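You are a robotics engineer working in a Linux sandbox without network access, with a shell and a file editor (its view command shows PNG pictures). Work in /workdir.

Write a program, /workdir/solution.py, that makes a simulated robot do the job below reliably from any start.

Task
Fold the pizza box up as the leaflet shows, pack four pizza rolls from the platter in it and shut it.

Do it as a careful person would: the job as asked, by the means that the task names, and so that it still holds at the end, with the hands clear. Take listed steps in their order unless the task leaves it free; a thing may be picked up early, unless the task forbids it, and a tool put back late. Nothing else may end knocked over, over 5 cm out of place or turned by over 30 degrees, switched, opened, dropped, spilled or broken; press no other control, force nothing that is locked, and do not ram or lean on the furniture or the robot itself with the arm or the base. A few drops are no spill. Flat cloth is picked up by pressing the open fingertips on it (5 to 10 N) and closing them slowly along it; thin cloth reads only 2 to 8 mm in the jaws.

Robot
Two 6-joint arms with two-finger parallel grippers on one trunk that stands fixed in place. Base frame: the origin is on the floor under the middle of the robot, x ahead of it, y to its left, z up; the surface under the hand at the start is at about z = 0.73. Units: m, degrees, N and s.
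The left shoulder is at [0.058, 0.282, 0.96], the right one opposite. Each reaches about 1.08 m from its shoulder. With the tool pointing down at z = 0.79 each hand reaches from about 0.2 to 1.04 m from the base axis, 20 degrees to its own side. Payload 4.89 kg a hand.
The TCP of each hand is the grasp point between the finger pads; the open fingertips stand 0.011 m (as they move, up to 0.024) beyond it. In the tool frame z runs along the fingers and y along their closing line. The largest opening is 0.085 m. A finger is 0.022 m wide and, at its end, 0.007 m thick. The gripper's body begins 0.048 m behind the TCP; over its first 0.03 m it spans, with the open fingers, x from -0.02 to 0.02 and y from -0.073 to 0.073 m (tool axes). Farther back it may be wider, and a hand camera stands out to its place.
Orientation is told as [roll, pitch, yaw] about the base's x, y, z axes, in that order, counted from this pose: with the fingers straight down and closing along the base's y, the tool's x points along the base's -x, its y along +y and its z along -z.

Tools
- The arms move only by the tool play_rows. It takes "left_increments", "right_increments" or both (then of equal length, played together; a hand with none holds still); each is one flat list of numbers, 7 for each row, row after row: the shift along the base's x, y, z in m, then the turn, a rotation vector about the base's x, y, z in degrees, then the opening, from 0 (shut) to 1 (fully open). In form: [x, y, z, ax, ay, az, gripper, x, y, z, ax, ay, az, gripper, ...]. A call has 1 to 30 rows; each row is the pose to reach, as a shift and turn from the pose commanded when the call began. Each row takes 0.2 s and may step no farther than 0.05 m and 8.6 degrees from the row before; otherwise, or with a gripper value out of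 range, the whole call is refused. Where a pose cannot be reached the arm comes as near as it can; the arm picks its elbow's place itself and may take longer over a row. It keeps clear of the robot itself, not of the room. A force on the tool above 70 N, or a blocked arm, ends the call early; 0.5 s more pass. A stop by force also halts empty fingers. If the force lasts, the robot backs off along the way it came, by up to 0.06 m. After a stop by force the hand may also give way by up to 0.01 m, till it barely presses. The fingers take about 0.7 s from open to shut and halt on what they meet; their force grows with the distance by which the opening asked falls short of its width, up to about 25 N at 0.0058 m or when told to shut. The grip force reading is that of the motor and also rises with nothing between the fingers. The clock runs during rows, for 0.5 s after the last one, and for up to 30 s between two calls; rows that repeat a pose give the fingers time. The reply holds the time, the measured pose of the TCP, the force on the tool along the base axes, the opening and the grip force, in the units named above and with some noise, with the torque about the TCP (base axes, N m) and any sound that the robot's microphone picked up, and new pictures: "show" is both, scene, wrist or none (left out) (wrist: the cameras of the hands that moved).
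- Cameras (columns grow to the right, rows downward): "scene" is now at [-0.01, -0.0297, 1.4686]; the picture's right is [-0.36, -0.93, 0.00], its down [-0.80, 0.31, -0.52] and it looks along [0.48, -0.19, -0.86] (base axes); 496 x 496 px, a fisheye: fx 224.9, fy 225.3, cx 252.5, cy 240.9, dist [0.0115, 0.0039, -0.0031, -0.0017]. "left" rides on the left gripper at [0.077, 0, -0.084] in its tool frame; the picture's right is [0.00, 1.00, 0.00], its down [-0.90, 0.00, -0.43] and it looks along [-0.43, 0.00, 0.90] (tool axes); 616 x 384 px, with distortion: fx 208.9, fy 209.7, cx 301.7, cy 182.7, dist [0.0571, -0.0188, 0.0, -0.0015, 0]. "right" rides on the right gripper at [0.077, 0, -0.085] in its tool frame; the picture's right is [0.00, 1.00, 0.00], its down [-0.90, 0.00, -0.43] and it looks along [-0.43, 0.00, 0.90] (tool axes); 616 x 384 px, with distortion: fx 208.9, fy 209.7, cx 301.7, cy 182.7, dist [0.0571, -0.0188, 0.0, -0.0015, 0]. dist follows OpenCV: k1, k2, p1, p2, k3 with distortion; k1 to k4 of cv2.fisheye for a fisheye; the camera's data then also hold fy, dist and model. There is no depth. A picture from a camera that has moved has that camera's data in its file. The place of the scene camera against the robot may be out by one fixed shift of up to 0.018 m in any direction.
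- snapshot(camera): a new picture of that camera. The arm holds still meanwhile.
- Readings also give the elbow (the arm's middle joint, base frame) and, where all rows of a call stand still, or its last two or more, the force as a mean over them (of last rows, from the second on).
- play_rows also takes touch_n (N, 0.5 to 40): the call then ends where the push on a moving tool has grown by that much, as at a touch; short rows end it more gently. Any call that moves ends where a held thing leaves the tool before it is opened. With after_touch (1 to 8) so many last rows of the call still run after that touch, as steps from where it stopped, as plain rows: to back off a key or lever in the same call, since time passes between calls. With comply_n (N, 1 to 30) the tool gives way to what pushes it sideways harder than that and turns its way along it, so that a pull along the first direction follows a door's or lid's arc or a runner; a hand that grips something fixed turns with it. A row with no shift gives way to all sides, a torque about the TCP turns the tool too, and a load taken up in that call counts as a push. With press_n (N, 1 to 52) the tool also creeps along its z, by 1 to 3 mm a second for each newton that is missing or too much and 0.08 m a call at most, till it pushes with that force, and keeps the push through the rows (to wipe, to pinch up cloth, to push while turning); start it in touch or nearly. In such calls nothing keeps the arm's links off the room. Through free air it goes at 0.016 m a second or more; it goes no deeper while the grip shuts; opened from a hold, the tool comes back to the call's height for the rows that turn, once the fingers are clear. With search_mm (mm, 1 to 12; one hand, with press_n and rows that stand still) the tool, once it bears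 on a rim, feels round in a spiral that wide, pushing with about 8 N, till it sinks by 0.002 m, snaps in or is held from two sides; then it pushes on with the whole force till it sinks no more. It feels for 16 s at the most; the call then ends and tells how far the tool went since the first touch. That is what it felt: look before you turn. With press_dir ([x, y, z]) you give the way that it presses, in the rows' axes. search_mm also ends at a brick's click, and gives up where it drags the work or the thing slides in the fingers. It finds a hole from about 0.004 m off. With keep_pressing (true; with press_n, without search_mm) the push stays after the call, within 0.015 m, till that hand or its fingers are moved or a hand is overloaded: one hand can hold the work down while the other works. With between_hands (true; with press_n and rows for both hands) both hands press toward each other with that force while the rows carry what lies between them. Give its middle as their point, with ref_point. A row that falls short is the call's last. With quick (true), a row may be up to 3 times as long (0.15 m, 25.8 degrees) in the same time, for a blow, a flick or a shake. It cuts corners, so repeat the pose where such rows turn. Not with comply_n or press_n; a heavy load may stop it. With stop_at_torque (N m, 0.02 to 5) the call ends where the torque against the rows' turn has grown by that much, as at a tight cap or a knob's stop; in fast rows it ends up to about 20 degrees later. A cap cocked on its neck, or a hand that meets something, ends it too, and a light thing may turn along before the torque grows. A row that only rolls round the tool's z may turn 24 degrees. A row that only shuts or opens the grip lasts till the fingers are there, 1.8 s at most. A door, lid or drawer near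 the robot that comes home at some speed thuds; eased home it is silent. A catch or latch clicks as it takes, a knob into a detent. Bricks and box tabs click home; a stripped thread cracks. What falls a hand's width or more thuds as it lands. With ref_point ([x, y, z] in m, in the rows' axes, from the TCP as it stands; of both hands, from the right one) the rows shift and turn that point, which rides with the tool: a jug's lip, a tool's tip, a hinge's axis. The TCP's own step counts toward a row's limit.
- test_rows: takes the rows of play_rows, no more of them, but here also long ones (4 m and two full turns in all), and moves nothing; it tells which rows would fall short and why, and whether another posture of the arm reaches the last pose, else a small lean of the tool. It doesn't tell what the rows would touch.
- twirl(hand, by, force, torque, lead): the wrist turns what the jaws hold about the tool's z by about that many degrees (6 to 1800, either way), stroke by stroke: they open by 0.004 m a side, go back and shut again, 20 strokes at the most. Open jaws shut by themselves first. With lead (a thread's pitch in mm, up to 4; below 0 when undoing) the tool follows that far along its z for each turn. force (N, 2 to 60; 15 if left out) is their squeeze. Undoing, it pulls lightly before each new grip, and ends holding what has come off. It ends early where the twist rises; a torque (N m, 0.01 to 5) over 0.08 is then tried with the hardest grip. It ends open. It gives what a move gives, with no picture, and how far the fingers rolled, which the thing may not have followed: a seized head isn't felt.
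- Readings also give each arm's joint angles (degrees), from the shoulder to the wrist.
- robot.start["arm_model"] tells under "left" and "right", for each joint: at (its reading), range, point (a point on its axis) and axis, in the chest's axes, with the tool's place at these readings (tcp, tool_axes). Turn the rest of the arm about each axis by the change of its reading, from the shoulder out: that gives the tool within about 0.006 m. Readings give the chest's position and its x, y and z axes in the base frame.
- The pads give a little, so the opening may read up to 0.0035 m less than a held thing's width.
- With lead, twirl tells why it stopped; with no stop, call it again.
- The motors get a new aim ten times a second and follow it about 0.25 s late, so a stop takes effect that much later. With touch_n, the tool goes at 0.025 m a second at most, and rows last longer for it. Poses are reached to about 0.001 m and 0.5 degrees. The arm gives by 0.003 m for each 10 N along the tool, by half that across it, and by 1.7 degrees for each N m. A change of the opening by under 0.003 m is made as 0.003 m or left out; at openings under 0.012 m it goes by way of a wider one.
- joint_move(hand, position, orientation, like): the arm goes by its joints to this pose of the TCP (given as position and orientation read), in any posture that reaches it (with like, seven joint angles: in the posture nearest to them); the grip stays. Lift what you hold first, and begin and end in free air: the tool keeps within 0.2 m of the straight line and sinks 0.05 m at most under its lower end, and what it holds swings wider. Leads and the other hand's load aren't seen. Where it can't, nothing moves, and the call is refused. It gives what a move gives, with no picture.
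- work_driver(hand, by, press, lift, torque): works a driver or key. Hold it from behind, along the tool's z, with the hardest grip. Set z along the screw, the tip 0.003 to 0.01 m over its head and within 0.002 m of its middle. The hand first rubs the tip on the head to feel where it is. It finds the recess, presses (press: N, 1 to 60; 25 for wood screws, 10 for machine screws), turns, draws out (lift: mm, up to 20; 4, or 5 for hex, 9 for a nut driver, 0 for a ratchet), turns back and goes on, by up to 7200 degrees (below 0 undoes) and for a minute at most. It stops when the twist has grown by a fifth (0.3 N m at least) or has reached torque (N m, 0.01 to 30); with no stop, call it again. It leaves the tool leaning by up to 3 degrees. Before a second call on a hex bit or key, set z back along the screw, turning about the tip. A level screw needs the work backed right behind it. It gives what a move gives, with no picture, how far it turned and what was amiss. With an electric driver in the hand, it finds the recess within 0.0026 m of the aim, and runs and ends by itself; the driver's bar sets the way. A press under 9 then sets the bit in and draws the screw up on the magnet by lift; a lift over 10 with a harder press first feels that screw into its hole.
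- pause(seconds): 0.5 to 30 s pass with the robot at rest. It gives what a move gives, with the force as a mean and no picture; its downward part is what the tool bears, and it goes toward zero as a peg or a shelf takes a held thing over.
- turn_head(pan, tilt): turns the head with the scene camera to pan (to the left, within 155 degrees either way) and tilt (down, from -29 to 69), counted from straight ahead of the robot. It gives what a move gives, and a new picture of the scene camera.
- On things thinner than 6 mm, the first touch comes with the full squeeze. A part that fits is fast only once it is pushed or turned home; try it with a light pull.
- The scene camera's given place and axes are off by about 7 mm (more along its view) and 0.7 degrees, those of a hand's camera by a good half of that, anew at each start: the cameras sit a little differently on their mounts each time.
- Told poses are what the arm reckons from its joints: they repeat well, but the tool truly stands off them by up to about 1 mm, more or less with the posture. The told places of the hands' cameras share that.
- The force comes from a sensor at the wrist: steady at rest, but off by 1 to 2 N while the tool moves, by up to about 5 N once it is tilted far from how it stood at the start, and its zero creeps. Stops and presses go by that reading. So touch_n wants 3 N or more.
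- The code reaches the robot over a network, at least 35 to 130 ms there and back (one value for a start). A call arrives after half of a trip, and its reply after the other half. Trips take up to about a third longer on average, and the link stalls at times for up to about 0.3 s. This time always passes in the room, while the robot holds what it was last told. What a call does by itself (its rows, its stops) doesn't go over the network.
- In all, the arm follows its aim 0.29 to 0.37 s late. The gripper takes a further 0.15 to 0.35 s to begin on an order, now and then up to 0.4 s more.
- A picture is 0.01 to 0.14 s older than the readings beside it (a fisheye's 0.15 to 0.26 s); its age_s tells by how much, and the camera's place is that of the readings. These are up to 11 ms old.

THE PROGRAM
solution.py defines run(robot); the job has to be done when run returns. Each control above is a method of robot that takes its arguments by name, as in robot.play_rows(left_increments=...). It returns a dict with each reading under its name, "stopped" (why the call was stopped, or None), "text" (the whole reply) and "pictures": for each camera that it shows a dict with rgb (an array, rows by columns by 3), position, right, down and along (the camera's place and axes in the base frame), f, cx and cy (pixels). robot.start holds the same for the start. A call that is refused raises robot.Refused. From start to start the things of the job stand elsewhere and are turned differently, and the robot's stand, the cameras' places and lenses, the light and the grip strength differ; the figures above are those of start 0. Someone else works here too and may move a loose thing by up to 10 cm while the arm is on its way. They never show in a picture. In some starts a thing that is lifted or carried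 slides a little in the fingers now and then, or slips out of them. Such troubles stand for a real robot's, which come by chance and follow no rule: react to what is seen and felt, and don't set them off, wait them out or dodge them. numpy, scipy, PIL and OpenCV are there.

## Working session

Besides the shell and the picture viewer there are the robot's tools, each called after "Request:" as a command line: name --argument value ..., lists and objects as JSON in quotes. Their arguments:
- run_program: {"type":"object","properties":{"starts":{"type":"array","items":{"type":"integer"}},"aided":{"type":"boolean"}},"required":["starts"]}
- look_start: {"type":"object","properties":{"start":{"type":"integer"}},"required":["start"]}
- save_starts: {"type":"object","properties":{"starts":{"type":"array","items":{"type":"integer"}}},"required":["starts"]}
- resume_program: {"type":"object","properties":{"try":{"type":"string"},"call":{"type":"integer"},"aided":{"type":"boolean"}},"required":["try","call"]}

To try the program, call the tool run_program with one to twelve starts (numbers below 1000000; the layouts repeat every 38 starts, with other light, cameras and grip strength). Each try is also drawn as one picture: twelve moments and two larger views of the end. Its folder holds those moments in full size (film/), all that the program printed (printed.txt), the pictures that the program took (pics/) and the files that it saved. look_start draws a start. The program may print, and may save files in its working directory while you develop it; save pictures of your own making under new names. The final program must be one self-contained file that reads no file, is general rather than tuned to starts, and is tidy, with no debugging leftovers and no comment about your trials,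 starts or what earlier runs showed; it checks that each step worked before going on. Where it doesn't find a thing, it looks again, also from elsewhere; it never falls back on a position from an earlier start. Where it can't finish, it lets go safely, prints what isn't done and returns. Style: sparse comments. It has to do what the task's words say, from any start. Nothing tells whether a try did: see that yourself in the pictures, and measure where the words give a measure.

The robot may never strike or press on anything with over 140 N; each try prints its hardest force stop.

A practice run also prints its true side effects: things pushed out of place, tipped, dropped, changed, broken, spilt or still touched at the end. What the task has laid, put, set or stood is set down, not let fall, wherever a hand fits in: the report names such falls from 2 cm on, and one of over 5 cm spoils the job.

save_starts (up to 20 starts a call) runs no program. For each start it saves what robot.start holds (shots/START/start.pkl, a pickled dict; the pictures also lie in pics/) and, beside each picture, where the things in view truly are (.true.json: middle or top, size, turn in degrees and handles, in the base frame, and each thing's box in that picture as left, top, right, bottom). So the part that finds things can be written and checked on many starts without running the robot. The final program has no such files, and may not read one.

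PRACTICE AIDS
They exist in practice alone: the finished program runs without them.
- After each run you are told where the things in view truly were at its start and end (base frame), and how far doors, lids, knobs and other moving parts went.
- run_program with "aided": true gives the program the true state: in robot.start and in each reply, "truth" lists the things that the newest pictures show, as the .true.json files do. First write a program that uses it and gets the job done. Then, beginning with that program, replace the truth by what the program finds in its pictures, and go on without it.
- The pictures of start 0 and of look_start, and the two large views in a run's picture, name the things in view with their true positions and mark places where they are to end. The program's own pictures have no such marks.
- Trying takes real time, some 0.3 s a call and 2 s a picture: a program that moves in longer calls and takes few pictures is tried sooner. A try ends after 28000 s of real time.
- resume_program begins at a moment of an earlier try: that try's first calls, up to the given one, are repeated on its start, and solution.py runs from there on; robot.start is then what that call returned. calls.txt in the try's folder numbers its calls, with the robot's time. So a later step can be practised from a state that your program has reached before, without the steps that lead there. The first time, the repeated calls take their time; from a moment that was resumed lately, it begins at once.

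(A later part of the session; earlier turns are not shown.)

```bash
cd /workdir; cat src/g_fold.py src/h_pack.py
```

```text
# ---------------------------------------------------------------- folding

def raise_side(bench, sx):
    name = 'side', sx
    bench.hold(LEFT, -0.035, lean=24)
    ears = {('ear', sx, sy): -12 for sy in (-1, 1)}
    bench.fold(RIGHT, name, Crease(bench.box, 90, sx * X, (sx * HALF_X, 0.045)), WALL, 160, 7, ears)
    if bench.angle(name) < 72:
        raise Setback('a side does not stay up')


def fold_ear(bench, sx, sy):
    """Sweep the ear round with the inner finger, then squeeze it against its side."""
    hand, name = LEFT if sy < 0 else RIGHT, ('ear', sx, sy)
    bench.hold(OTHER[hand], -sy * 0.035)
    hands, box = bench.hands, bench.box

    def pose(inward, along, gap=0.07, height=0.022):
        axes = turn(Y, sx * np.interp(inward, [-0.03, 0.02], [-9, 0])) @ tool(CAMERA_SIDE[hand], (0, sy), 5)
        return fingertip(box, (sx * (HALF_X - inward), sy * (EAR_Y - along), height), axes, gap, -sx * X, -sy * Y)

    radius, squeezed = 0.04, 152
    sweep_in = [pose(radius * sin(a) - 0.004 - FINGER_HALF * cos(a), -radius * cos(a) - 0.0015 * sin(a))
                for a in range(0, 91, 15)] + [pose(radius * sin(a), -radius * cos(a) - 0.0015) for a in (105, 120, 130)]
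    inward = 0.036 * np.tan(np.radians(180 - squeezed)) + 0.0015 / cos(180 - squeezed)
    bench.travel({hand: pose(-0.034, -0.03, height=0.075)})
    hands.move({hand: [pose(-0.034, -0.03)] + sweep_in}, STEADY)
    bench.expect({name: 87})
    hands.move({hand: [pose(inward + 0.004, 0.033, 0.05), pose(inward, 0.036, inward + 0.0025)]}, STEADY, rest=4)
    hands.wait(4)
    hands.move({hand: [pose(inward, -0.012, inward + 0.0025)]}, STEADY)
    hands.move({hand: [pose(inward, -0.012, 0.05, 0.07)]})
    bench.inspect(hand, sy * 0.075)
    if bench.angle(name) < 72:
        raise Setback('an ear does not stay in')


def raise_front(bench):
    """Bend the inner wall up, take it by its faces and draw the front wall upright with it."""
    bench.hold(RIGHT, 0.035)
    if bench.angle('front') > 25:
        return
    hands, length = bench.hands, 0.055
    upper = Crease(bench.box, 0, -Y, (0, -0.1445))
    start = bench.angle('top') + bench.angle('inner') + bench.angle('front')
    bench.unsure.add('front')
    if start < 9:
        # a light push makes the lower of the two creases give, which the tabs need to reach their slots
        bench.prise(LEFT, upper, length, push=12.5, top=60, follow=0.25, ease=0.0025)
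        start = 15
    bench.expect({'front': 0, 'top': 83, 'inner': 6})
    bench.bend(LEFT, upper, length, start, 160, 2, least_lean=15)
    back = [upper.behind(a, 0.04, max(0, 15 * (a - 90) / 70)) for a in np.linspace(160, 70, 8)]
    hands.move({LEFT: back + [upper.pose(0, 0, 0.035, 0.03, 0), upper.pose(0, 0, 0.035, 0, 0)]}, STEADY, rest=5)
    if hands.measured(LEFT).gap < 0.0015:
        raise Setback('the inner wall is not between the fingers')
    lower = Crease(bench.box, 0, -Y, (0, -HALF_Y))

    def carry(angle, gap=0.0):
        lean = -min(15, angle / 3)
        return lower.pose(lean, 0.053 * cos(angle) + 0.0335 * sin(lean),
                          0.0015 + 0.053 * sin(angle) + 0.0335 * cos(lean), gap, 0)

    bench.expect({'front': 47, 'top': 46, 'inner': 4})
    hands.move({LEFT: [carry(a) for a in range(5, 91, 5)]}, STEADY, rest=1)
    hands.wait(2)
    hands.move({LEFT: [carry(a) for a in (82, 74, 67, 60)] + [carry(60, OPEN)] * 4}, STEADY, rest=1)
    hands.move({LEFT: [carry(60, OPEN).shifted(0.06 * Z)]}, 0.03, rest=1)
    bench.look()
    if bench.angle('front') < 25:
        raise Setback('the front wall does not stay up')


def roll_over(bench):
    """Roll the inner wall down over the ears and squeeze it until its tabs click into the slots."""
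    bench.hold(RIGHT, 0.035)
    hands, wall = bench.hands, Crease(bench.box, 0, -Y, (0, -HALF_Y))

    def arc(angle, back=0.0):
        """The outer fingertip behind the front wall and the inner one on the inner wall."""
        low = np.interp(angle, [40, 90, 120, 150], [0.04, 0.033, 0.022, 0.0075])
        radius = np.interp(angle, [100, 150], [0.038, 0.051])
        across, rise = 0.0045 + radius * sin(angle), 0.053 + radius * cos(angle) - low
        return wall.pose(np.degrees(np.arctan2(rise, across)), 0.0025 + back, low, np.hypot(across, rise))

    def squeeze(height, gap, lean=0):
        return wall.pose(lean, max(gap, 0.0098) / -2 + 0.0015, height, gap, 0)

    bench.unsure.add('front')
    if bench.angle('front') < 80:
        hands.travel({LEFT: arc(40, 0.085).shifted(0.04 * Z)}, 0.14)
        hands.move({LEFT: [arc(40, 0.085)] + [arc(a) for a in range(40, 151, 5)]}, STEADY, rest=2)
    else:
        hands.travel({LEFT: wall.pose(0, -0.01, 0.09, 0.05, 0)}, HOVER)
        hands.move({LEFT: [wall.pose(0, -0.01, 0.0085, 0.05, 0)]}, STEADY)
    bench.box = bench.box.changed(LATCHED)
    for height, gap, lean in ((0.0085, 0.025, 0), (0.0095, 0.019, 0), (0.01, 0.014, 2)):
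        hands.move({LEFT: [squeeze(height, gap, lean)]}, STEADY, rest=3)
    # the tabs scrape over the base, and rocking the jaws keeps them going
    for lift in (0, 0.002, 0.004, 0.006):
        for height, lean in ((0.0105, 4), (0.012, 8), (0.014, 11)):
            hands.move({LEFT: [squeeze(height + lift, 0, lean)]}, STEADY, rest=4)
            if hands.measured(LEFT).gap < 0.0105 + 0.024 * sin(lean):
                break
        hands.move({LEFT: [squeeze(0.0095, 0)]}, STEADY, rest=3)
        squeezed = hands.measured(LEFT).gap < 0.0108
        if squeezed:
            break
    hands.grip(LEFT, 0.05)
    clicked = 'click' in hands.reading['text']
    hands.move({LEFT: [wall.pose(0, 0, HOVER, 0.05, 0)]}, 0.03, rest=1)
    bench.look()
    if not (bench.box.latched() and (clicked or squeezed)):
        raise Setback('the tabs are not in their slots')


def by_flap(box, angle, lean, gap):
    """The pose that holds the flap by its faces while the back wall and the lid stand at this angle."""
    hinge = np.array([0, HALF_Y + LID_REACH * cos(angle), CARD / 2 + LID_REACH * sin(angle)])
    return fingertip(box, hinge + 0.022 * np.array([0, -sin(lean), cos(lean)]), tool(0, (0, -1), lean), gap)


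def raise_back(bench):
    """Take the lid by its flap, stand the back wall up, and lay the lid down again for its own creases."""
    bench.hold(LEFT, 0.18)
    hands, box = bench.hands, bench.box
    crease = Crease(box, 0, Y, (0, LID_END))
    start = bench.angle('flap')
    bench.unsure.add('flap')
    if start < 9:
        bench.prise(RIGHT, crease, FLAP)
        start = 13
    bench.expect({'flap': 50})
    bench.bend(RIGHT, crease, FLAP, start, 100, 0.5)

    def carry(angle, gap=0.0):
        return by_flap(box, angle, angle / 5, gap)

    hands.move({RIGHT: [carry(0, 0.025), carry(0)]}, STEADY, rest=5)
    if hands.measured(RIGHT).gap < 0.0015:
        raise Setback('the flap is not between the fingers')
    bench.expect({'flap': 90})
    bench.hold(LEFT, -0.03, worker=False)
    bench.expect({'back': 4})
    hands.move({RIGHT: [carry(a) for a in range(4, 97, 4)]}, 0.02, rest=2)
    hands.move({RIGHT: [carry(a) for a in range(92, -1, -4)]}, 0.02, rest=2)
    bench.expect({'flap': 86})
    bench.unsure.discard('back')
    bench.hold(LEFT, 0.18, worker=False)
    hands.move({RIGHT: [carry(0, 0.07)] * 4 + [carry(0, 0.07).shifted(0.1 * Z)]}, 0.03, rest=1)
    bench.expect({'flap': 50})
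    bench.look()


def crease_flap(bench):
    bench.hold(LEFT, 0.18)
    bench.fold(RIGHT, 'flap', Crease(bench.box, 0, Y, (0, LID_END)), FLAP, 182, 8)
    if bench.angle('flap') < 80:
        raise Setback('the flap does not stay up')


def crease_wing(bench, sx):
    name = 'wing', sx
    bench.hold(LEFT, 0.18)
    bench.fold(RIGHT, name, Crease(bench.box, 90, sx * X, (sx * LID_X, 0.245)), WING, 120, 4)
    if bench.angle(name) < 40:
        raise Setback('a wing does not stay up')


def lid_rise(bench):
    """The angle at which the end of the lid stands over the foot of the back wall."""
    return bench.angle('back') + bench.angle('lid') * LID_LENGTH / LID_REACH


def lift_lid(bench):
    """Lift the lid by its flap, far enough that it comes to rest with room for a finger under it."""
    hands, box = bench.hands, bench.box

    def carry(angle, gap=0.0):
        return by_flap(box, angle, 10 + angle / 2, gap)

    bench.travel({RIGHT: carry(1, 0.04).shifted(0.06 * Z)})
    hands.move({RIGHT: [carry(1, 0.04)]}, STEADY)
    hands.move({RIGHT: [carry(1)]}, rest=5)
    if hands.measured(RIGHT).gap < 0.0015:
        raise Setback('the flap is not between the fingers')
    bench.expect({'back': 10, 'lid': 0, 'flap': 94})
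    hands.move({RIGHT: [carry(a) for a in range(4, 65, 4)]}, 0.02, rest=1)
    hands.wait(3)
    hands.move({RIGHT: [carry(a) for a in range(60, 11, -4)] + [carry(12, 0.06)] * 4}, 0.02, rest=1)
    hands.back_off(RIGHT, 0.05)


def raise_lid(bench):
    """Push the lid up and over the base, so that its crease gives and it stays up."""
    bench.hold(LEFT, -0.04, worker_y=0.28)
    if lid_rise(bench) < 24:
        lift_lid(bench)
    hands, wall, start = bench.hands, Crease(bench.box, 0, Y, (0, HALF_Y)), lid_rise(bench) - 5

    def under(angle, radius=LID_REACH):
        out, up = radius * cos(angle) - 0.015 * sin(35), CARD / 2 + radius * sin(angle) - 0.015 * cos(35)
        return wall.pose(35, out, up, OPEN)

    def rising(angles, radius):
        return [wall.pose(35, radius * cos(a), radius * sin(a), OPEN) for a in angles]

    def closing(angles):
        return [wall.pose(np.interp(a, [60, 85], [58, 35]), -0.152 * cos(a), WALL + 0.0017 + 0.152 * sin(a),
                          np.interp(a, [55, 70], [0.04, OPEN])) for a in angles]

    bench.travel({RIGHT: under(start, 0.24).shifted(0.07 * Z)})
    hands.move({RIGHT: [under(start, 0.24)] + [under(a) for a in np.arange(start, 61, 4)]}, STEADY)
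    bench.expect({'back': 41, 'lid': 18})
    hands.move({RIGHT: rising(range(60, 91, 5), 0.205) + closing(range(85, 49, -5))}, 0.02, rest=1)
    hands.wait(3)
    hands.move({RIGHT: closing(range(55, 91, 5)) + rising(range(85, 44, -5), 0.215)}, 0.03, rest=1)
    hands.move({RIGHT: [wall.pose(35, 0.2, 0.25, OPEN)]}, 0.03, rest=1)
    bench.look()
    if lid_rise(bench) < 35:
        raise Setback('the lid does not stay up')
    bench.let_go()


# ---------------------------------------------------------------- packing

SPOTS = [(sx * 0.033, sy * 0.033 + 0.003) for sy in (1, -1) for sx in (-1, 1)]
AROUND_ROLL, ON_ROLL, OFF_ROLL = 0.072, 0.0478, 0.061
GRIP_HEIGHT = 0.008
MOST_TILT_IN_BOX = 20


def find_rolls(view, middle, ground, reach=0.24):
    """Centres of the rolls round a place: the discs that have a roll's colour at foot and top, and sauce."""
    cell = 0.002
    steps = span(reach, cell)
    cells = (middle[:2] + grid(steps, steps)).reshape(len(steps), len(steps), 2)
    likeness, heights = like_a_roll(view.rgb, view.level), (ROLL_FOOT + 0.004, ROLL_FOOT + ROLL_HEIGHT - 0.003)
    foot, top = (np.nan_to_num(view.sample(view.project(np.insert(cells, 2, TABLE + height, 2)), likeness))
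                 for height in heights)
    radius = np.hypot(*np.meshgrid(span(0.034, cell), span(0.034, cell)))
    disc, ring = radius < ROLL_RADIUS, (radius >= ROLL_RADIUS) & (radius < 0.034)
    kernel = disc / disc.sum() - ring / ring.sum()
    scores = cv2.filter2D(np.minimum(foot, top), -1, kernel, borderType=cv2.BORDER_CONSTANT)
    scores, rolls = cv2.GaussianBlur(scores, (0, 0), 1) * (ground.at(ground.table, cells) > 0), []
    while scores.max() > 0.3:
        centre = cells[np.unravel_index(scores.argmax(), scores.shape)]
        distance = np.linalg.norm(cells - centre, axis=2)
        scores[distance < 1.6 * ROLL_RADIUS] = 0
        if np.mean(top[distance < 0.7 * ROLL_RADIUS] > 0.9) > 0.4:
            rolls.append(centre)
    return np.reshape(rolls, (-1, 2))


def inside(box, rolls):
    return np.abs(in_box_frame(box, rolls)).max(1) < HALF_X


def reach_for(bench, centre, others=(), above=0.0):
    """The pose that takes a roll with the least tilt and with room for the fingers, and that tilt."""
    arm, aim = bench.hands.arms[LEFT], bench.hands.aim[LEFT]
    cameras, tilts, sooner = grid(np.arange(0, 360, 4), np.arange(-24, 57, 2), [0, 0.004, 0.008, 0.012]).T
    axes = tool(cameras) @ turn(Y, tilts)
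    along, slant = axes[..., 2], np.abs(sin(tilts))[:, None]
    tips = (np.array([*centre, TABLE + GRIP_HEIGHT]) + (FINGER_HALF + 0.001) * slant * Z
            + (0.006 - sooner[:, None]) * along * [1, 1, 0])
    positions = tips - along * (finger_length(ON_ROLL) + above)
    margin = np.minimum(arm.margin(positions, axes), arm.margin(positions - 0.08 * along, axes))
    fingers = tips[:, None, :2] + np.array([-0.04, 0.04])[:, None] * axes[:, None, :2, 1]
    room = np.abs((np.abs(in_box_frame(bench.box, fingers)) - (HALF_X, HALF_Y)).max(-1)).min(1)
    for other in others:
        room = np.minimum(room, np.linalg.norm(fingers - other, axis=-1).min(1) - ROLL_RADIUS)
    room = np.minimum(room, bench.ground.at(bench.ground.leaflet, positions + axes @ [0.08, 0, -0.09]) - 0.03)
    wrist = arm.posture(positions, axes)[1]
    rolling = np.abs(wrist - arm.posture(aim.position, aim.axes)[1]) + 30 * np.maximum(0, np.abs(wrist) - 145)
    costs = (np.abs(tilts) + 2000 * sooner + 0.03 * rolling + 3000 * np.maximum(0, 0.022 - room)
             + 600 * np.maximum(0, 0.012 - margin) + 1000 * (margin < 0))
    best = costs.argmin()
    if margin[best] < 0:
        raise Setback('a roll is out of reach')
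    return Pose(positions[best], axes[best], AROUND_ROLL), abs(tilts[best])


def look_for_rolls(bench):
    """Look for rolls over the platter, then over the table round it and round the box."""
    ground, box = bench.ground, bench.box.pose[:2]
    platter = ground.corner + ground.CELL * np.array(divmod(ground.platter.argmin(), ground.SIZE))[::-1]
    for middle, distance in ((platter, 0.15), (platter, 0.28), ((platter + box) / 2, 0.28), (box, 0.3)):
        with contextlib.suppress(Setback):
            bench.hands.travel({LEFT: reach_for(bench, middle, above=distance)[0].opened(OPEN)}, HOVER)
        rolls = find_rolls(bench.view(LEFT), middle, ground, 0.1 + distance)
        if not inside(bench.box, rolls).all():
            return rolls[~inside(bench.box, rolls)]
    raise Setback('no more rolls are found')


def free_spots(bench):
    """Look into the box; returns the empty spots and the rolls in sight."""
    for _ in range(3):
        bench.hands.travel({LEFT: bench.lookout(LEFT, 0.02, 0.14).opened(OPEN)}, HOVER)
        views = [bench.view(hand) for hand in HANDS]
        if bench.look(views, np.inf) < 0.02:
            break
    view, rolls = views[0], find_rolls(views[0], bench.box.pose, bench.ground)
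    tops = np.c_[SPOTS, np.full(4, CARD + ROLL_HEIGHT)][:, None] + grid(span(0.012, 0.004), span(0.012, 0.004), [0])
    red, _, blue = np.moveaxis(view.sample(view.project(place(bench.box.pose, tops)), view.rgb), -1, 0)
    filled = np.mean(blue < 0.6 * red, 1) > 0.6
    askew = (np.linalg.norm(in_box_frame(bench.box, unpacked(bench, rolls))[:, None] - SPOTS, axis=2) < 0.035).any(0)
    return [spot for spot, done in zip(SPOTS, filled & ~askew) if not done], rolls


def unpacked(bench, rolls):
    """Those of the rolls that are not on a spot: first any that lie askew in the box, then the nearest."""
    local = in_box_frame(bench.box, rolls)
    loose = np.linalg.norm(local[:, None] - SPOTS, axis=2).min(1) >= 0.014
    order = np.linalg.norm(rolls - bench.hands.arms[LEFT].base[:2], axis=1) - inside(bench.box, rolls)
    return rolls[loose][order[loose].argsort()]


def take_roll(bench, rolls):
    """Take the next roll, where it is seen from close by; returns where it lay and the tilt of the tool."""
    hands, centre = bench.hands, unpacked(bench, rolls)[0]
    for _ in range(4):
        others = [roll for roll in rolls if np.linalg.norm(roll - centre) > ROLL_RADIUS]
        pose, tilt = reach_for(bench, centre, others)
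        hover = pose.shifted(-0.08 * pose.axes[:, 2])
        hands.travel({LEFT: hover}, 0.085)
        rolls = find_rolls(bench.view(LEFT), centre, bench.ground)
        loose = unpacked(bench, rolls)
        if not len(loose):
            return None
        seen = loose[np.linalg.norm(loose - centre, axis=1).argmin()]
        shift, centre = np.r_[seen - centre, 0], seen
        if np.linalg.norm(shift) < 0.006 and hands.arms[LEFT].margin(pose.position + shift, pose.axes) > -0.002:
            break
    else:
        return None
    pose = pose.shifted(shift)
    hands.move({LEFT: [hover.shifted(shift), pose.shifted(-0.027 * pose.axes[:, 2])]}, 0.02)
    hands.move({LEFT: [pose]}, SLOW, touch_n=4)
    short = np.linalg.norm(hands.aim[LEFT].position - pose.position)
    if 0.001 < short < 0.009:
        # a fingertip has come down on the platter's rim, and gets past it closer to the roll
        hands.grip(LEFT, OFF_ROLL)
        hands.move({LEFT: [pose.opened(OFF_ROLL)]}, SLOW, touch_n=4)
    if short < 0.009 and grip_roll(hands):
        return centre, tilt
    hands.grip(LEFT, AROUND_ROLL)
    hands.back_off(LEFT, 0.08)
    return None


def grip_roll(hands):
    """Close lightly on a roll; tells whether the fingers come to rest with something between them."""
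    hands.move({LEFT: [hands.aim[LEFT].opened(ON_ROLL)]})
    felt = []
    for _ in range(10):
        hands.wait(0.5)
        felt.append((hands.measured(LEFT).gap, hands.reading[LEFT + '_finger_force']))
        gaps, forces = np.transpose(felt[-3:])
        if len(gaps) == 3 and np.ptp(gaps) < 0.001 and forces.max() < 6:
            return forces.mean() > 0.4
    return False


def carry_roll(bench, goal, tilt):
    """Carry the roll low, though over the other rolls and the walls; tells whether nothing kept it from coming down."""
    hands = bench.hands
    start, goal = hands.aim[LEFT], goal.opened(ON_ROLL)

    def raised(pose):
        distance = np.abs(in_box_frame(bench.box, pose.tip()[:2])).max()
        height = np.interp(distance, [0.15, 0.19], [0.072, 0.045]) + ROLL_RADIUS * sin(min(tilt, MOST_TILT_IN_BOX))
        return hands.within_reach(LEFT, pose.shifted(Z * (TABLE + height - pose.tip()[2])))

    lifted = start.shifted(-0.02 * start.axes[:, 2])
    rows = hands.rows({LEFT: [lifted, hands.halfway(LEFT, lifted, goal), goal]}, 0.03)
    hands.move({LEFT: [lifted, raised(lifted)] + [raised(row[LEFT]) for row in rows[1:]]}, 0.035, rest=1)
    if hands.measured(LEFT).gap < ON_ROLL + 0.0005 and hands.reading[LEFT + '_finger_force'] < 0.3:
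        print('a roll has slipped out of the fingers')
    elif hands.move({LEFT: [goal.shifted(0.025 * Z)]}, STEADY, touch_n=6):
        hands.move({LEFT: [goal]}, SLOW, touch_n=3)
    return not hands.reading['stopped'] or hands.aim[LEFT].position[2] < goal.position[2] + 0.012


def put_roll(bench, goal, tilt):
    """Set the roll down at the goal, or back where it was if something is in the way."""
    hands = bench.hands
    for pose in (goal, hands.aim[LEFT]):
        with contextlib.suppress(Setback):
            if carry_roll(bench, pose, tilt):
                break
    hands.grip(LEFT, OFF_ROLL)
    hands.back_off(LEFT, 0.075)


def pack_rolls(bench):
    near = None
    for _ in range(12):
        spots, rolls = free_spots(bench)
        if not spots:
            return
        if not inside(bench.box, unpacked(bench, rolls)).any():
            rolls = look_for_rolls(bench)
        taken = take_roll(bench, rolls)
        if not taken:
            continue
        centre, tilt = taken
        if tilt > MOST_TILT_IN_BOX and near is not None and np.linalg.norm(near - centre) > 2 * ROLL_RADIUS:
            # too slanted to be set down between the walls: bring it nearer on the platter first
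            put_roll(bench, bench.hands.aim[LEFT].shifted(np.r_[near - centre, 0]), 0)
            continue
        near = centre if near is None else near
        x, y = spots[0]
        height = GRIP_HEIGHT + CARD - ROLL_FOOT + 0.8 * ROLL_RADIUS * sin(tilt)
        put_roll(bench, fingertip(bench.box, (x, y, height), tool(-90 + 45 * np.sign(x * y)), ON_ROLL), tilt)
    raise Setback('the rolls are not all in the box')
```

```bash
cd /workdir; cat src/i_shut.py src/y_run.py src/z_dev.py; cat dev.py ev2.py build.sh rep.sh
```

```text
# ---------------------------------------------------------------- shutting

def on_lid(box, lid, x, along, above=0.0, back=90):
    """Box-frame point on the outer face of the lid, at these angles of the lid and the back wall."""
    return box.changed({'back': back, 'lid': lid}).point('lid', (x, HALF_Y + WALL + along, -above))


def block(bench, hand, height):
    """Set a hand's fingertips against its own end of the box, so that the box cannot slide that way."""
    sy = END[hand]

    def pose(away):
        return fingertip(bench.box, (0, sy * (HALF_Y + away), height), tool(CAMERA_SIDE[hand], (0, sy), 25), 0.07,
                         edge=-sy * Y)

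    bench.hands.travel({hand: pose(0.03).shifted(0.05 * Z)}, HOVER if hand == LEFT else bench.clearance())
    bench.hands.move({hand: [pose(0.02), pose(0.002)]}, STEADY, rest=1)
    return [pose(0.025), pose(0.025).shifted(0.09 * Z)]


def inspect_lid(bench):
    """Look at a lid that is nearly shut, with the fingers together so that they do not hide its edges."""
    bench.hands.travel({hand: bench.lookout(hand, END[hand] * 0.12, 0.18).opened(0.015) for hand in HANDS}, 0.18)
    bench.look()


def tuck_wings(bench):
    """Tip the lid forward, push a wing in with each hand and lower the lid until the sides hold the wings."""
    hands = bench.hands
    bench.look()
    if bench.angle('back') > 75 and bench.angle('lid') > 55:
        return
    box, back, lid = bench.box, bench.angle('back'), min(bench.angle('lid'), 35)

    def pose(hand, lid, out, above=0.0, back=90, along=0.15, lean=37):
        """The inner fingertip on the lid and the outer one beside the wing."""
        sx = -END[hand]
        axes = turn(X, -min(55, 0.6 * (180 - back - lid))) @ tool(CAMERA_SIDE[hand], (sx, 0), lean)
        point = on_lid(box, lid, sx * (LID_X + CARD / 2 + out - 0.05 * cos(37)), along, above, back)
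        return fingertip(box, point, axes, 0.05, -sx * X, -Y)

    def both(*places):
        return {hand: [pose(hand, *place) for place in places] for hand in HANDS}

    unblock = block(bench, LEFT, 0.02)
    bench.travel({RIGHT: pose(RIGHT, lid, 0.022, 0.04, back, 0.22, 12)})
    bench.expect({'back': 50, 'lid': 22})
    rising = [pose(RIGHT, lid, 0.022, 0, b, lean=np.interp(b, [back, 90], [12, 37])) for b in np.linspace(back, 90, 10)]
    behind = pose(RIGHT, lid, 0.022, 0.03, back, lean=12)
    hands.move({RIGHT: [behind, *rising, pose(RIGHT, 35, 0.022)]}, 0.02, rest=1)
    hands.move({LEFT: unblock}, 0.03)
    joining = [pose(LEFT, 35, 0.03, 0.04, along=0.25), pose(LEFT, 35, 0.026, 0.03), pose(LEFT, 35, 0.022, 0.012)]
    hands.move({LEFT: joining}, 0.03)
    for push in (-0.009, -0.013, -0.016):
        hands.move(both((35, 0.022), (35, push)), SLOW, rest=1)
        lowered = hands.move(both(*((a, push) for a in range(38, 71, 4))), SLOW, touch_n=7)
        if lowered:
            break
        hands.move(both((35, push), (35, 0.022)), SLOW)
    last = 70 if lowered else 35
    hands.move(both((last, 0.022), (last, 0.03, 0.06)), STEADY, rest=1)
    if not lowered:
        raise Setback('a wing catches on its side')
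    bench.box = bench.box.changed({'back': 90, 'lid': 68, **dict.fromkeys(WINGS, 88)})
    inspect_lid(bench)
    if bench.angle('back') < 75 or bench.angle('lid') < 55:
        bench.expect(dict.fromkeys(WINGS, 64))
        raise Setback('the wings do not hold the lid')


def shut_lid(bench):
    """Guide the flap in behind the front wall and press the lid home."""
    hands, box = bench.hands, bench.box

    def guiding(lid, out, above=0.0):
        """The inner fingertip on the lid and the outer one in front of the flap."""
        point = on_lid(box, lid, 0, LID_LENGTH + CARD / 2 + out - 0.04 * cos(32), above)
        return fingertip(box, point, tool(0, (0, -1), lid - 58), 0.04, Y)

    def pressing(height):
        return fingertip(box, (0, -0.06, height), tool(-90), 0.07)

    unblock = block(bench, RIGHT, 0.04)
    lid = min(bench.angle('lid'), 70)
    bench.expect({'back': 90, 'lid': lid})
    bench.travel({LEFT: guiding(lid, 0.018, 0.045)})
    hands.move({LEFT: [guiding(lid, 0.018, 0.005), guiding(70, 0.014), guiding(70, -0.007)]}, SLOW, rest=1)
    lowered = hands.move({LEFT: [guiding(a, -0.007) for a in range(72, 81, 2)]}, 0.004, touch_n=6)
    hands.move({LEFT: [guiding(78, 0.012, 0.003), guiding(78, 0.015, 0.04)]}, STEADY, rest=1)
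    if lowered:
        hands.travel({LEFT: pressing(0.1)}, HOVER)
        hands.move({LEFT: [pressing(WALL + 0.0005)]}, SLOW, touch_n=10)
    if not lowered or hands.measured(LEFT).tip()[2] > TABLE + WALL + 0.012:
        raise Setback('the flap catches on the front wall')
    hands.wait(4)
    bench.expect({'back': 90, 'lid': 90})
    hands.move({LEFT: [pressing(0.1)], RIGHT: unblock}, STEADY, rest=1)
    inspect_lid(bench)
    if bench.angle('back') < 84 or bench.angle('back') + bench.angle('lid') < 173:
        raise Setback('the lid does not stay shut')


# ---------------------------------------------------------------- the job

ATTEMPTS = 4
STEPS = [
    ('place the blank', None, set_up),
    ('raise the left side', FOLDING, raise_side, -1),
    ('raise the right side', FOLDING, raise_side, 1),
    ('fold in the left back ear', FOLDING, fold_ear, -1, 1),
    ('fold in the right back ear', FOLDING, fold_ear, 1, 1),
    ('fold in the left front ear', FOLDING, fold_ear, -1, -1),
    ('fold in the right front ear', FOLDING, fold_ear, 1, -1),
    ('raise the front wall', FOLDING, raise_front),
    ('roll the front wall over', FOLDING, roll_over),
    ('raise the back wall', CREASING, raise_back),
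    ('fold the flap', CREASING, crease_flap),
    ('fold the left wing', CREASING, crease_wing, -1),
    ('fold the right wing', CREASING, crease_wing, 1),
    ('raise the lid', SHUTTING, raise_lid),
    ('pack the rolls', SHUTTING, pack_rolls),
    ('tuck the wings in', SHUTTING, tuck_wings),
    ('shut the lid', SHUTTING, shut_lid),
]


def perform(bench, title, stage, step, *arguments):
    for bench.attempt in range(ATTEMPTS):
        try:
            if stage and bench.attempt:
                bench.look_again()
            if stage:
                slide_to_workplace(bench, stage)
            step(bench, *arguments)
            bench.unsure.clear()
            return True
        except (Setback, bench.robot.Refused) as setback:
            print(f'{title}: {setback}')
            bench.withdraw()
    return False


def run(robot):
    bench = Bench(robot)
    for index, step in enumerate(STEPS):
        if not perform(bench, *step):
            print('Not done:', ', '.join(title for title, *_ in STEPS[index:]))
            return
    print('The box is folded, packed and shut.')


# ---------------------------------------------------------------- DEV HARNESS
import pickle, time, os, traceback
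import builtins
LOG = open('log.txt', 'w')
def print(*a, **k):
    builtins.print(*a, **{'file': LOG, 'flush': True, **k})
np.set_printoptions(precision=4, suppress=True, linewidth=200)
TN = {'back wall': 'back', 'left back ear': ('ear', -1, 1), 'right back ear': ('ear', 1, 1), 'left front ear': ('ear', -1, -1),
      'right front ear': ('ear', 1, -1), 'lid': 'lid', 'left lid wing': ('wing', -1), 'right lid wing': ('wing', 1),
      'left side': ('side', -1), 'right side': ('side', 1), 'lid flap': 'flap', 'inner wall': 'inner', 'wall top': 'top', 'front wall': 'front'}
SHORT = dict(zip([*TN.values(), 'base'], 'BW LBE RBE LFE RFE LID LW RW LS RS FL IW WT FW TILT'.split()))


class Spy:
    def __init__(s, robot, calls):
        s.r, s.start, s.Refused, s.calls, s.T, s.pics, s.rolls, s.t = robot, robot.start, robot.Refused, calls, {}, [], [], 0
        s.log = open('moves.txt', 'w'); s.bench = None; s.path = []; s.seen = {}; s.note(robot.start)

    def note(s, r):
        s.t = r.get('t', s.t)
        if r.get('pictures'):
            s.pics += list(r['pictures'].items())
            for x in r.get('truth') or []:
                if x['name'] == 'pizza roll':
                    s.rolls = [q for q in s.rolls if np.hypot(*np.subtract(q['centre'][:2], x['centre'][:2])) > .03] + [x]
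                else:
                    s.T[x['name']] = dict(x, t=s.t)

    def __getattr__(s, name):
        def call(**k):
            peek = name == 'play_rows' and peeking()
            if peek: k['show'] = 'wrist'
            r = getattr(s.r, name)(**k); s.calls += 1; s.note(r)
            if name == 'play_rows' and s.bench and s.bench.box:
                s.path.append((s.calls, s.bench.box.pose.copy(), {h: (s.bench.hands.aim[h].position, s.bench.hands.aim[h].axes) for h in HANDS}, k))
            if name != 'snapshot' and s.bench and s.bench.box:
                B = turn(Z, s.bench.box.pose[2]); o = place(s.bench.box.pose, [0, 0, 0]); f = lambda v: '(' + ' '.join('%.1f' % x for x in v) + ')'
                who = [fr.name for fr in traceback.extract_stack() if fr.name not in ('call', 'move', 'perform', 'run', '<module>', '_run_code', '_run_module_code', 'run_path', '_run_module_as_main')][-2:]
                a = '#%d t%.0f %s' % (s.calls, r['t'], '.'.join(who))
                for h in HANDS:
                    R = Rotation.from_euler('xyz', r[h + '_orientation'], degrees=True).as_matrix() @ tool(180)
                    tip = Pose(r[h + '_position'], R, min(OPEN, r[h + '_finger_gap'])).tip()
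                    a += ' %s%s F%s g%.1f' % (h[0].upper(), f(B.T @ (tip - o) * 1000), f(B.T @ r[h + '_wrist_force']), r[h + '_finger_gap'] * 1000) + (' f%.1f' % r[h + '_finger_force'] if h == LEFT else '')
                ex = [l[:110] for l in r['text'].split('\n') if 'heard' in l or 'short by' in l]
                if r.get('stopped'): ex.append(r['stopped'][:90])
                if peek and s.truebox():
                    tb = s.truebox(); e = B.T @ [*(tb.pose - s.bench.box.pose)[:2], 0] * 1000
                    a += ' box(%.0f %.0f %.0f)' % (e[0], e[1], wrap(tb.pose[2] - s.bench.box.pose[2])) + ''.join(' %s=%.0f' % (SHORT[n], tb.angles[n]) for n in SHORT if abs(tb.angles[n] - s.seen.get(n, 0)) > 1)
                    s.seen.update({n: v for n, v in tb.angles.items() if abs(v - s.seen.get(n, 0)) > 1})
                print(a, *ex, file=s.log, flush=True)
                ex = [x for x in ex if 'held thing' not in x]
                if ex: print('   #%d' % s.calls, '.'.join(who), *ex)
            return r
        return call

    def truebox(s):
        if 'pizza box' not in s.T: return None
        T = s.T; b = T['pizza box']; yaw = b['yaw']
        K = {'back wall': (0, .0915), 'front wall': (0, -.0915), 'left side': (-.0865, 0), 'right side': (.0865, 0), 'lid': (0, .1425), 'lid flap': (0, .3155)}
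        A = [(0, 0)]; Bq = [b['centre'][:2]]
        for k, v in K.items():
            x = T.get('pizza box ' + k)
            if x and abs(x['pivot'][2] - .7315) < .002 and abs(x['t'] - b['t']) < 1.5: A.append(v); Bq.append(x['pivot'][:2])
        A = np.array(A, float); Bq = np.array(Bq)
        if len(A) > 2:
            a = (A - A.mean(0)) @ [1, 1j]; c = (Bq - Bq.mean(0)) @ [1, 1j]
            yaw += np.clip(wrap(np.degrees(np.angle((c * a.conj()).sum())) - yaw), -.5, .5)
        o = (Bq - A @ turn(Z, yaw)[:2, :2].T).mean(0)
        box = Box((*o, yaw)).changed({v: T['pizza box ' + k]['now'] for k, v in TN.items() if 'pizza box ' + k in T})
        box.fresh = [v for k, v in TN.items() if 'pizza box ' + k in T and abs(T['pizza box ' + k]['t'] - s.t) < .9]
        if b.get('tilt'): box.angles['base'] = b['tilt']; box.angles['back'] -= b['tilt']
        return box


def peeking():
    names = [fr.name for fr in traceback.extract_stack()]
    return any(n in PEEK for n in names) and not any(n in names for n in ('travel', 'hold', 'let_go'))


_move = Hands.move
def move(s, *a, **k):
    global ROWS_PER_CALL
    ROWS_PER_CALL = PEEK_ROWS if peeking() else 30
    return _move(s, *a, **k)
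Hands.move = move


_track = track
def track(views, box, names=(), tolerance=1.5, ground=None):
    k = dict(tolerance=tolerance); names = list(names)
    spy = SPY[0]; t0 = time.time(); got = _track(views, box, names, ground=ground, **k); true = spy.truebox()
    who = [fr.name for fr in traceback.extract_stack() if fr.name not in ('track', 'look', 'perform', 'run', '<module>')][-1]
    pickle.dump(dict(pics=[(v.name, v.picture, spy.bench.cameras[v.name].mount.copy(), spy.bench.cameras[v.name].tint) for v in views], prior=vars(box),
                     names=names, true=true and vars(true), who=who, k=k), open('look%03d.pkl' % spy.calls, 'wb'))
    a = '  #%d t%.0f %s' % (spy.calls, spy.t, who); bad = got is None
    if got: a += ' %d/%d' % agreement(views, got, **k)
    else: a += ' LOST'
    if got and true:
        e = turn(Z, true.pose[2]).T @ [*(got.pose - true.pose)[:2], 0] * 1000
        a += ' err %.1f %.1f %.1f' % (e[0], e[1], wrap(got.pose[2] - true.pose[2])); bad = np.abs(e).max() > 4
        bad |= any(abs(got.angles[n] - true.angles[n]) > 10 for n in names if n in true.fresh)
    if got and not true: a += ' %s' % got.pose + ''.join(' %s=%.0f' % (SHORT[n], got.angles[n]) for n in names)
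    if true:
        ref = got or box
        a += ''.join(' %s=%.0f/%.0f' % (SHORT[n], ref.angles[n], true.angles[n]) for n in SHORT if (n in names or abs(ref.angles[n] - true.angles[n]) > 4) and n in true.fresh + ['base'])
    print(a + (' BAD' if bad else ''), '%.1fs' % (time.time() - t0))
    if bad and true and CHEAT and spy.bench.tolerance < 3:
        true.pose[2] = box.pose[2] + wrap(true.pose[2] - box.pose[2])
        true = Box(true.pose, box.changed({n: true.angles[n] for n in true.fresh + ['base'] if abs(true.angles[n] - box.angles[n]) > 2}).angles)
        return true
    return got


_find_rolls = find_rolls
def find_rolls(view, middle, *a):
    spy = SPY[0]; got = _find_rolls(view, middle, *a); true = np.array([x['centre'][:2] for x in spy.rolls] or [[9, 9]])
    who = [fr.name for fr in traceback.extract_stack()][-2]
    c = spy.bench.cameras[view.name]
    pickle.dump(dict(pics=[(view.name, view.picture, c.mount.copy(), c.tint)], prior=vars(spy.bench.box), middle=middle, true=None, rolls=true, who=who), open('roll%03d.pkl' % spy.calls, 'wb'))
    print('  #%d t%.0f %s' % (spy.calls, spy.t, who), *['(%.0f %.0f)e%.0f' % (*in_box_frame(spy.bench.box, g) * 1000, min(99, np.linalg.norm(true - g, axis=1).min() * 1000)) for g in got])
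    return got


SPY = [None]
def run(robot):
    state = pickle.load(open(RESUME, 'rb')) if RESUME else None
    spy = SPY[0] = Spy(robot, state['calls'] if state else 0)
    if state:
        bench = Bench.__new__(Bench); bench.robot = spy; bench.unsure = set(); bench.tolerance = 2.0; bench.attempt = 0
        robot.start['arm_model'] = state.get('model') or pickle.load(open('/workdir/shots/25/start.pkl', 'rb'))['arm_model']; bench.hands = Hands(spy)
        mk = lambda C, d: (lambda o: (o.__dict__.update(d), o)[1])(C.__new__(C))
        bench.__dict__.update(state['plain']); bench.tolerance = 2.0
        bench.hands.arms = {h: mk(Arm, d) for h, d in state['arms'].items()}; bench.cameras = {h: mk(Camera, d) for h, d in state['cameras'].items()}
        bench.box = mk(Box, state['box']); bench.ground = mk(Ground, state['ground']); bench.hands.aim = {h: mk(Pose, d) for h, d in state['aim'].items()}
        spy.T = state['T']
    else:
        bench = Bench(spy)
    spy.bench = bench
    global ATTEMPTS
    if ONCE: ATTEMPTS = 1
    for index, step in enumerate(STEPS):
        if state and index < state['index'] or ONLY and index not in ONLY: continue
        if ONLY and step[1]: step = step[0], FOLDING, *step[2:]
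        if index:
            pickle.dump(dict(index=index, calls=spy.calls, model=robot.start['arm_model'], arms={h: vars(a) for h, a in bench.hands.arms.items()}, cameras={h: vars(a) for h, a in bench.cameras.items()},
                             box=vars(bench.box), ground=vars(bench.ground), aim={h: vars(a) for h, a in bench.hands.aim.items()}, T=spy.T,
                             plain={k: v for k, v in vars(bench).items() if k not in ('robot', 'hands', 'arms', 'cameras', 'box', 'ground')}), open('state%02d.pkl' % index, 'wb'))
        pickle.dump(spy.path, open('path.pkl', 'wb'))
        if index >= UNTIL and index: return
        print('[%d] #%d t%.0f %s' % (index, spy.calls, spy.t, step[0]), bench.box.pose.round(3) if bench.box else '')
        if not perform(bench, *step):
            print('Not done:', step[0]); builtins.print('Not done:', step[0]); return
    pickle.dump(spy.path, open('path.pkl', 'wb')); print('ALL DONE #%d t%.0f' % (spy.calls, spy.t)); builtins.print('ALL DONE')
# dev helpers: loads the src parts as one module
import glob, numpy as np, cv2, json, pickle
from PIL import Image
src=''.join(open(f).read() for f in sorted(glob.glob('/workdir/src/[a-y]_*.py')))
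exec(compile(src,'src','exec'))
np.set_printoptions(precision=4,suppress=True,linewidth=200)
import cam,os
def overlay(view,box,scale=2,reach=3):
    im=cv2.resize(view.picture['rgb'],None,fx=scale,fy=scale,interpolation=cv2.INTER_CUBIC)
    o=Outline(view,box); m=o.match(reach)
    for p,d,s in zip(o.pixels,m,o.seen):
        c=(0,200,0) if abs(d)<1.2 else (255,0,0) if s else (80,80,255)
        cv2.circle(im,tuple(int(x) for x in ((p+.5)*scale-.5)*16),int(16*1.3),c,-1,cv2.LINE_AA,4)
    return im if view.name=='scene' else im[::-1,::-1]
def sheet(ims,cols,path='tmp/a.png'):
    w=max(m.shape[1] for m in ims); h=max(m.shape[0] for m in ims)
    W=np.zeros((h*((len(ims)+cols-1)//cols),w*cols,3),np.uint8)
    for i,m in enumerate(ims): W[h*(i//cols):,w*(i%cols):][:m.shape[0],:m.shape[1]]=m
    Image.fromarray(W).save(path)
def truepose(T):
    b=T['pizza box']; yaw=b['yaw']
    K={'back wall':(0,.0915),'front wall':(0,-.0915),'left side':(-.0865,0),'right side':(.0865,0),'lid':(0,.1425),'lid flap':(0,.3155)}
    A=[(0,0)];Bq=[b['centre'][:2]]
    for k,v in K.items():
        if 'pizza box '+k in T and abs(T['pizza box '+k]['pivot'][2]-.7315)<.002: A.append(v); Bq.append(T['pizza box '+k]['pivot'][:2])
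    A=np.array(A,float);Bq=np.array(Bq)
    if len(A)>2:
        a=(A-A.mean(0))@[1,1j]; c=(Bq-Bq.mean(0))@[1,1j]; y2=np.degrees(np.angle((c*a.conj()).sum()))
        yaw+=np.clip(wrap(y2-yaw),-.5,.5)
    o=(Bq-A@turn(Z,yaw)[:2,:2].T).mean(0)
    return np.array([o[0],o[1],yaw])
SHORT=dict(zip(['back',('ear',-1,1),('ear',1,1),('ear',-1,-1),('ear',1,-1),'lid',('wing',-1),('wing',1),('side',-1),('side',1),'flap','inner','top','front','base'],'BW LBE RBE LFE RFE LID LW RW LS RS FL IW WT FW TILT'.split()))
LONG={v:k for k,v in SHORT.items()}
def load(f):
    if not f.endswith('pkl'):
        r,n=f.split('/'); f=glob.glob('/workdir/runs/%s_*/look%03d.pkl'%(r,int(n)))[0]
    d=pickle.load(open(f,'rb')); views=[]
    for name,pic,mount,tint in d['pics']:
        p0=os.path.dirname(f)+'/pics/000_%s.png'%name; c=Camera(name,cam.load(p0) if os.path.exists(p0) else pic); c.mount=mount; views.append(View(c,pic))
    mk=lambda b:b and Box(b['pose'],b['angles'])
    d['views']=views; d['fresh']=d['true'] and d['true'].get('fresh'); d['prior']=mk(d['prior']); d['true']=mk(d['true']); return d
def ang(b,ref=None,thr=3): return ' '.join('%s=%.0f'%(SHORT[n],b.angles[n])+('/%.0f'%ref.angles[n] if ref else '') for n in SHORT if abs(b.angles[n]-(ref.angles[n] if ref else 0))>thr)
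def wire(view,box,scale=3,crop=None,names=None):
    im=cv2.resize(view.picture['rgb'],None,fx=scale,fy=scale,interpolation=cv2.INTER_CUBIC); fr=box.frames(); o=view.camera()[0]
    for n in names or PANELS:
        R,s=fr[n]; c=PANELS[n].corners
        for dz,col in ((0,(255,0,0)),(CARD,(0,160,255))):
            pts=np.concatenate([np.linspace(a,b,12) for a,b in zip(c,np.roll(c,-1,0))])+[0,0,dz]
            p=view.project(pts@R.T+s)
            cv2.polylines(im,[np.int32(((p+.5)*scale-.5)*16)],True,col,1,cv2.LINE_AA,4)
    im=im if view.name=='scene' else im[::-1,::-1]
    return im if crop is None else im[crop[1]*scale:crop[3]*scale,crop[0]*scale:crop[2]*scale]
def ground_of(f):
    import os
    g=Ground.__new__(Ground); g.__dict__.update(pickle.load(open(sorted(glob.glob(os.path.dirname(f)+'/state*.pkl'))[0],'rb'))['ground']); return g
# ev2.py RUN...: summary of track() over saved looks (2 procs); lists the poor ones
from dev import *
import sys,time,os,multiprocessing as mp
cv2.setNumThreads(1)
def one(f):
    d=load(f); t=d['true']; p=d['prior']; names=set(d['names'])
    if d['who'] in ('survey','slide_to_workplace','slide_blank') or not t or d['k']['tolerance']>3: return None
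    t=t.changed({n:p.angles[n] for n in PANELS if n not in (d['fresh'] or [])+['base']})
    t0=time.time(); g=track(d['views'],p,names,2.0,ground_of(f)); a='%s/%s %s %s'%(f.split('/')[1].replace('start',''),f[-7:-4],d['who'],','.join(SHORT[n] for n in names))
    if g is None: return a+' LOST',True,9,0,0,time.time()-t0
    e=turn(Z,t.pose[2]).T@[*(g.pose-t.pose)[:2],0]*1000; a+=' err %.1f %.1f %.1f '%(e[0],e[1],wrap(g.pose[2]-t.pose[2]))
    ae=[abs(g.angles[n]-t.angles[n]) for n in d['fresh'] or [] if n in names and n not in('top','inner')]
    fo,se=agreement(d['views'],g,tolerance=2)
    return a+'%d/%d '%(fo,se)+ang(g,t,5),np.abs(e).max()>3 or max(ae+[0])>8,np.hypot(*e[:2]),np.mean(ae) if ae else np.nan,fo/se,time.time()-t0
if __name__=='__main__':
    fs=[f for pat in sys.argv[1:] for f in sorted(glob.glob('runs/%s*/look%s.pkl'%(pat.partition('/')[0],pat.partition('/')[2] or '*')))]
    fs=[f for f in fs if not ('049_start31' in f and int(f[-7:-4])>150)]
    R=[r for r in mp.Pool(2).map(one,fs,4) if r]
    for r in R:
        if r[1] or os.environ.get('V'): print(r[0][:150])
    A=np.array([r[1:] for r in R],float); print(len(R),'looks bad %d pos %.2f ang %.2f agree %.3f t %.2f'%(A[:,0].sum(),np.minimum(A[:,1],6).mean(),np.nanmean(A[:,2]),A[:,3].mean(),A[:,4].mean()))
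#!/bin/bash
# [PEEK=fn,fn ROWS=5 ONCE=1] build.sh final | build.sh dev [until] [cheat] [runNo stage]
cd /workdir
cat src/[a-y]_*.py > solution.py
if [ "$1" = dev ]; then
  R=None; if [ -n "$4" ]; then R="'$(ls -d /workdir/runs/$4_* | grep "start${S}" | head -1)/state$(printf %02d $5).pkl'"; python3 -c "
import pickle;print('resume',$R,'call',pickle.load(open($R,'rb'))['calls'])"; fi
  printf "\nUNTIL, CHEAT, RESUME, PEEK, PEEK_ROWS, ONCE, ONLY = ${2:-99}, ${3:-0}, $R, '$PEEK'.split(','), ${ROWS:-30}, ${ONCE:-0}, [$ONLY]\n" >> solution.py
  cat src/z_dev.py >> solution.py
fi
python3 -m py_compile solution.py && wc -l solution.py
#!/bin/bash
# rep.sh RUN: troubles per start (repeats merged)
for d in /workdir/runs/$1_*; do echo "== $(basename $d) $(grep '^\[' $d/log.txt | tail -1 | cut -c1-70)"; grep -E 'BAD|^[a-zA-Z]|^   #' $d/log.txt | grep -vE 'survey|slide_blank [0-9]|slide_to_workplace [0-9]|put_roll stopped.*changed by|click' | sed -E 's/stopped in row ([0-9]+).*as much as was asked.*/touch \1/; s/out of reach, approached as far as the arm can: row [0-9]+//' | cut -c1-${2:-150} | awk '{k=$0; gsub(/#[0-9]+/,"",k); if(c[k]++<2) print}'; done
```

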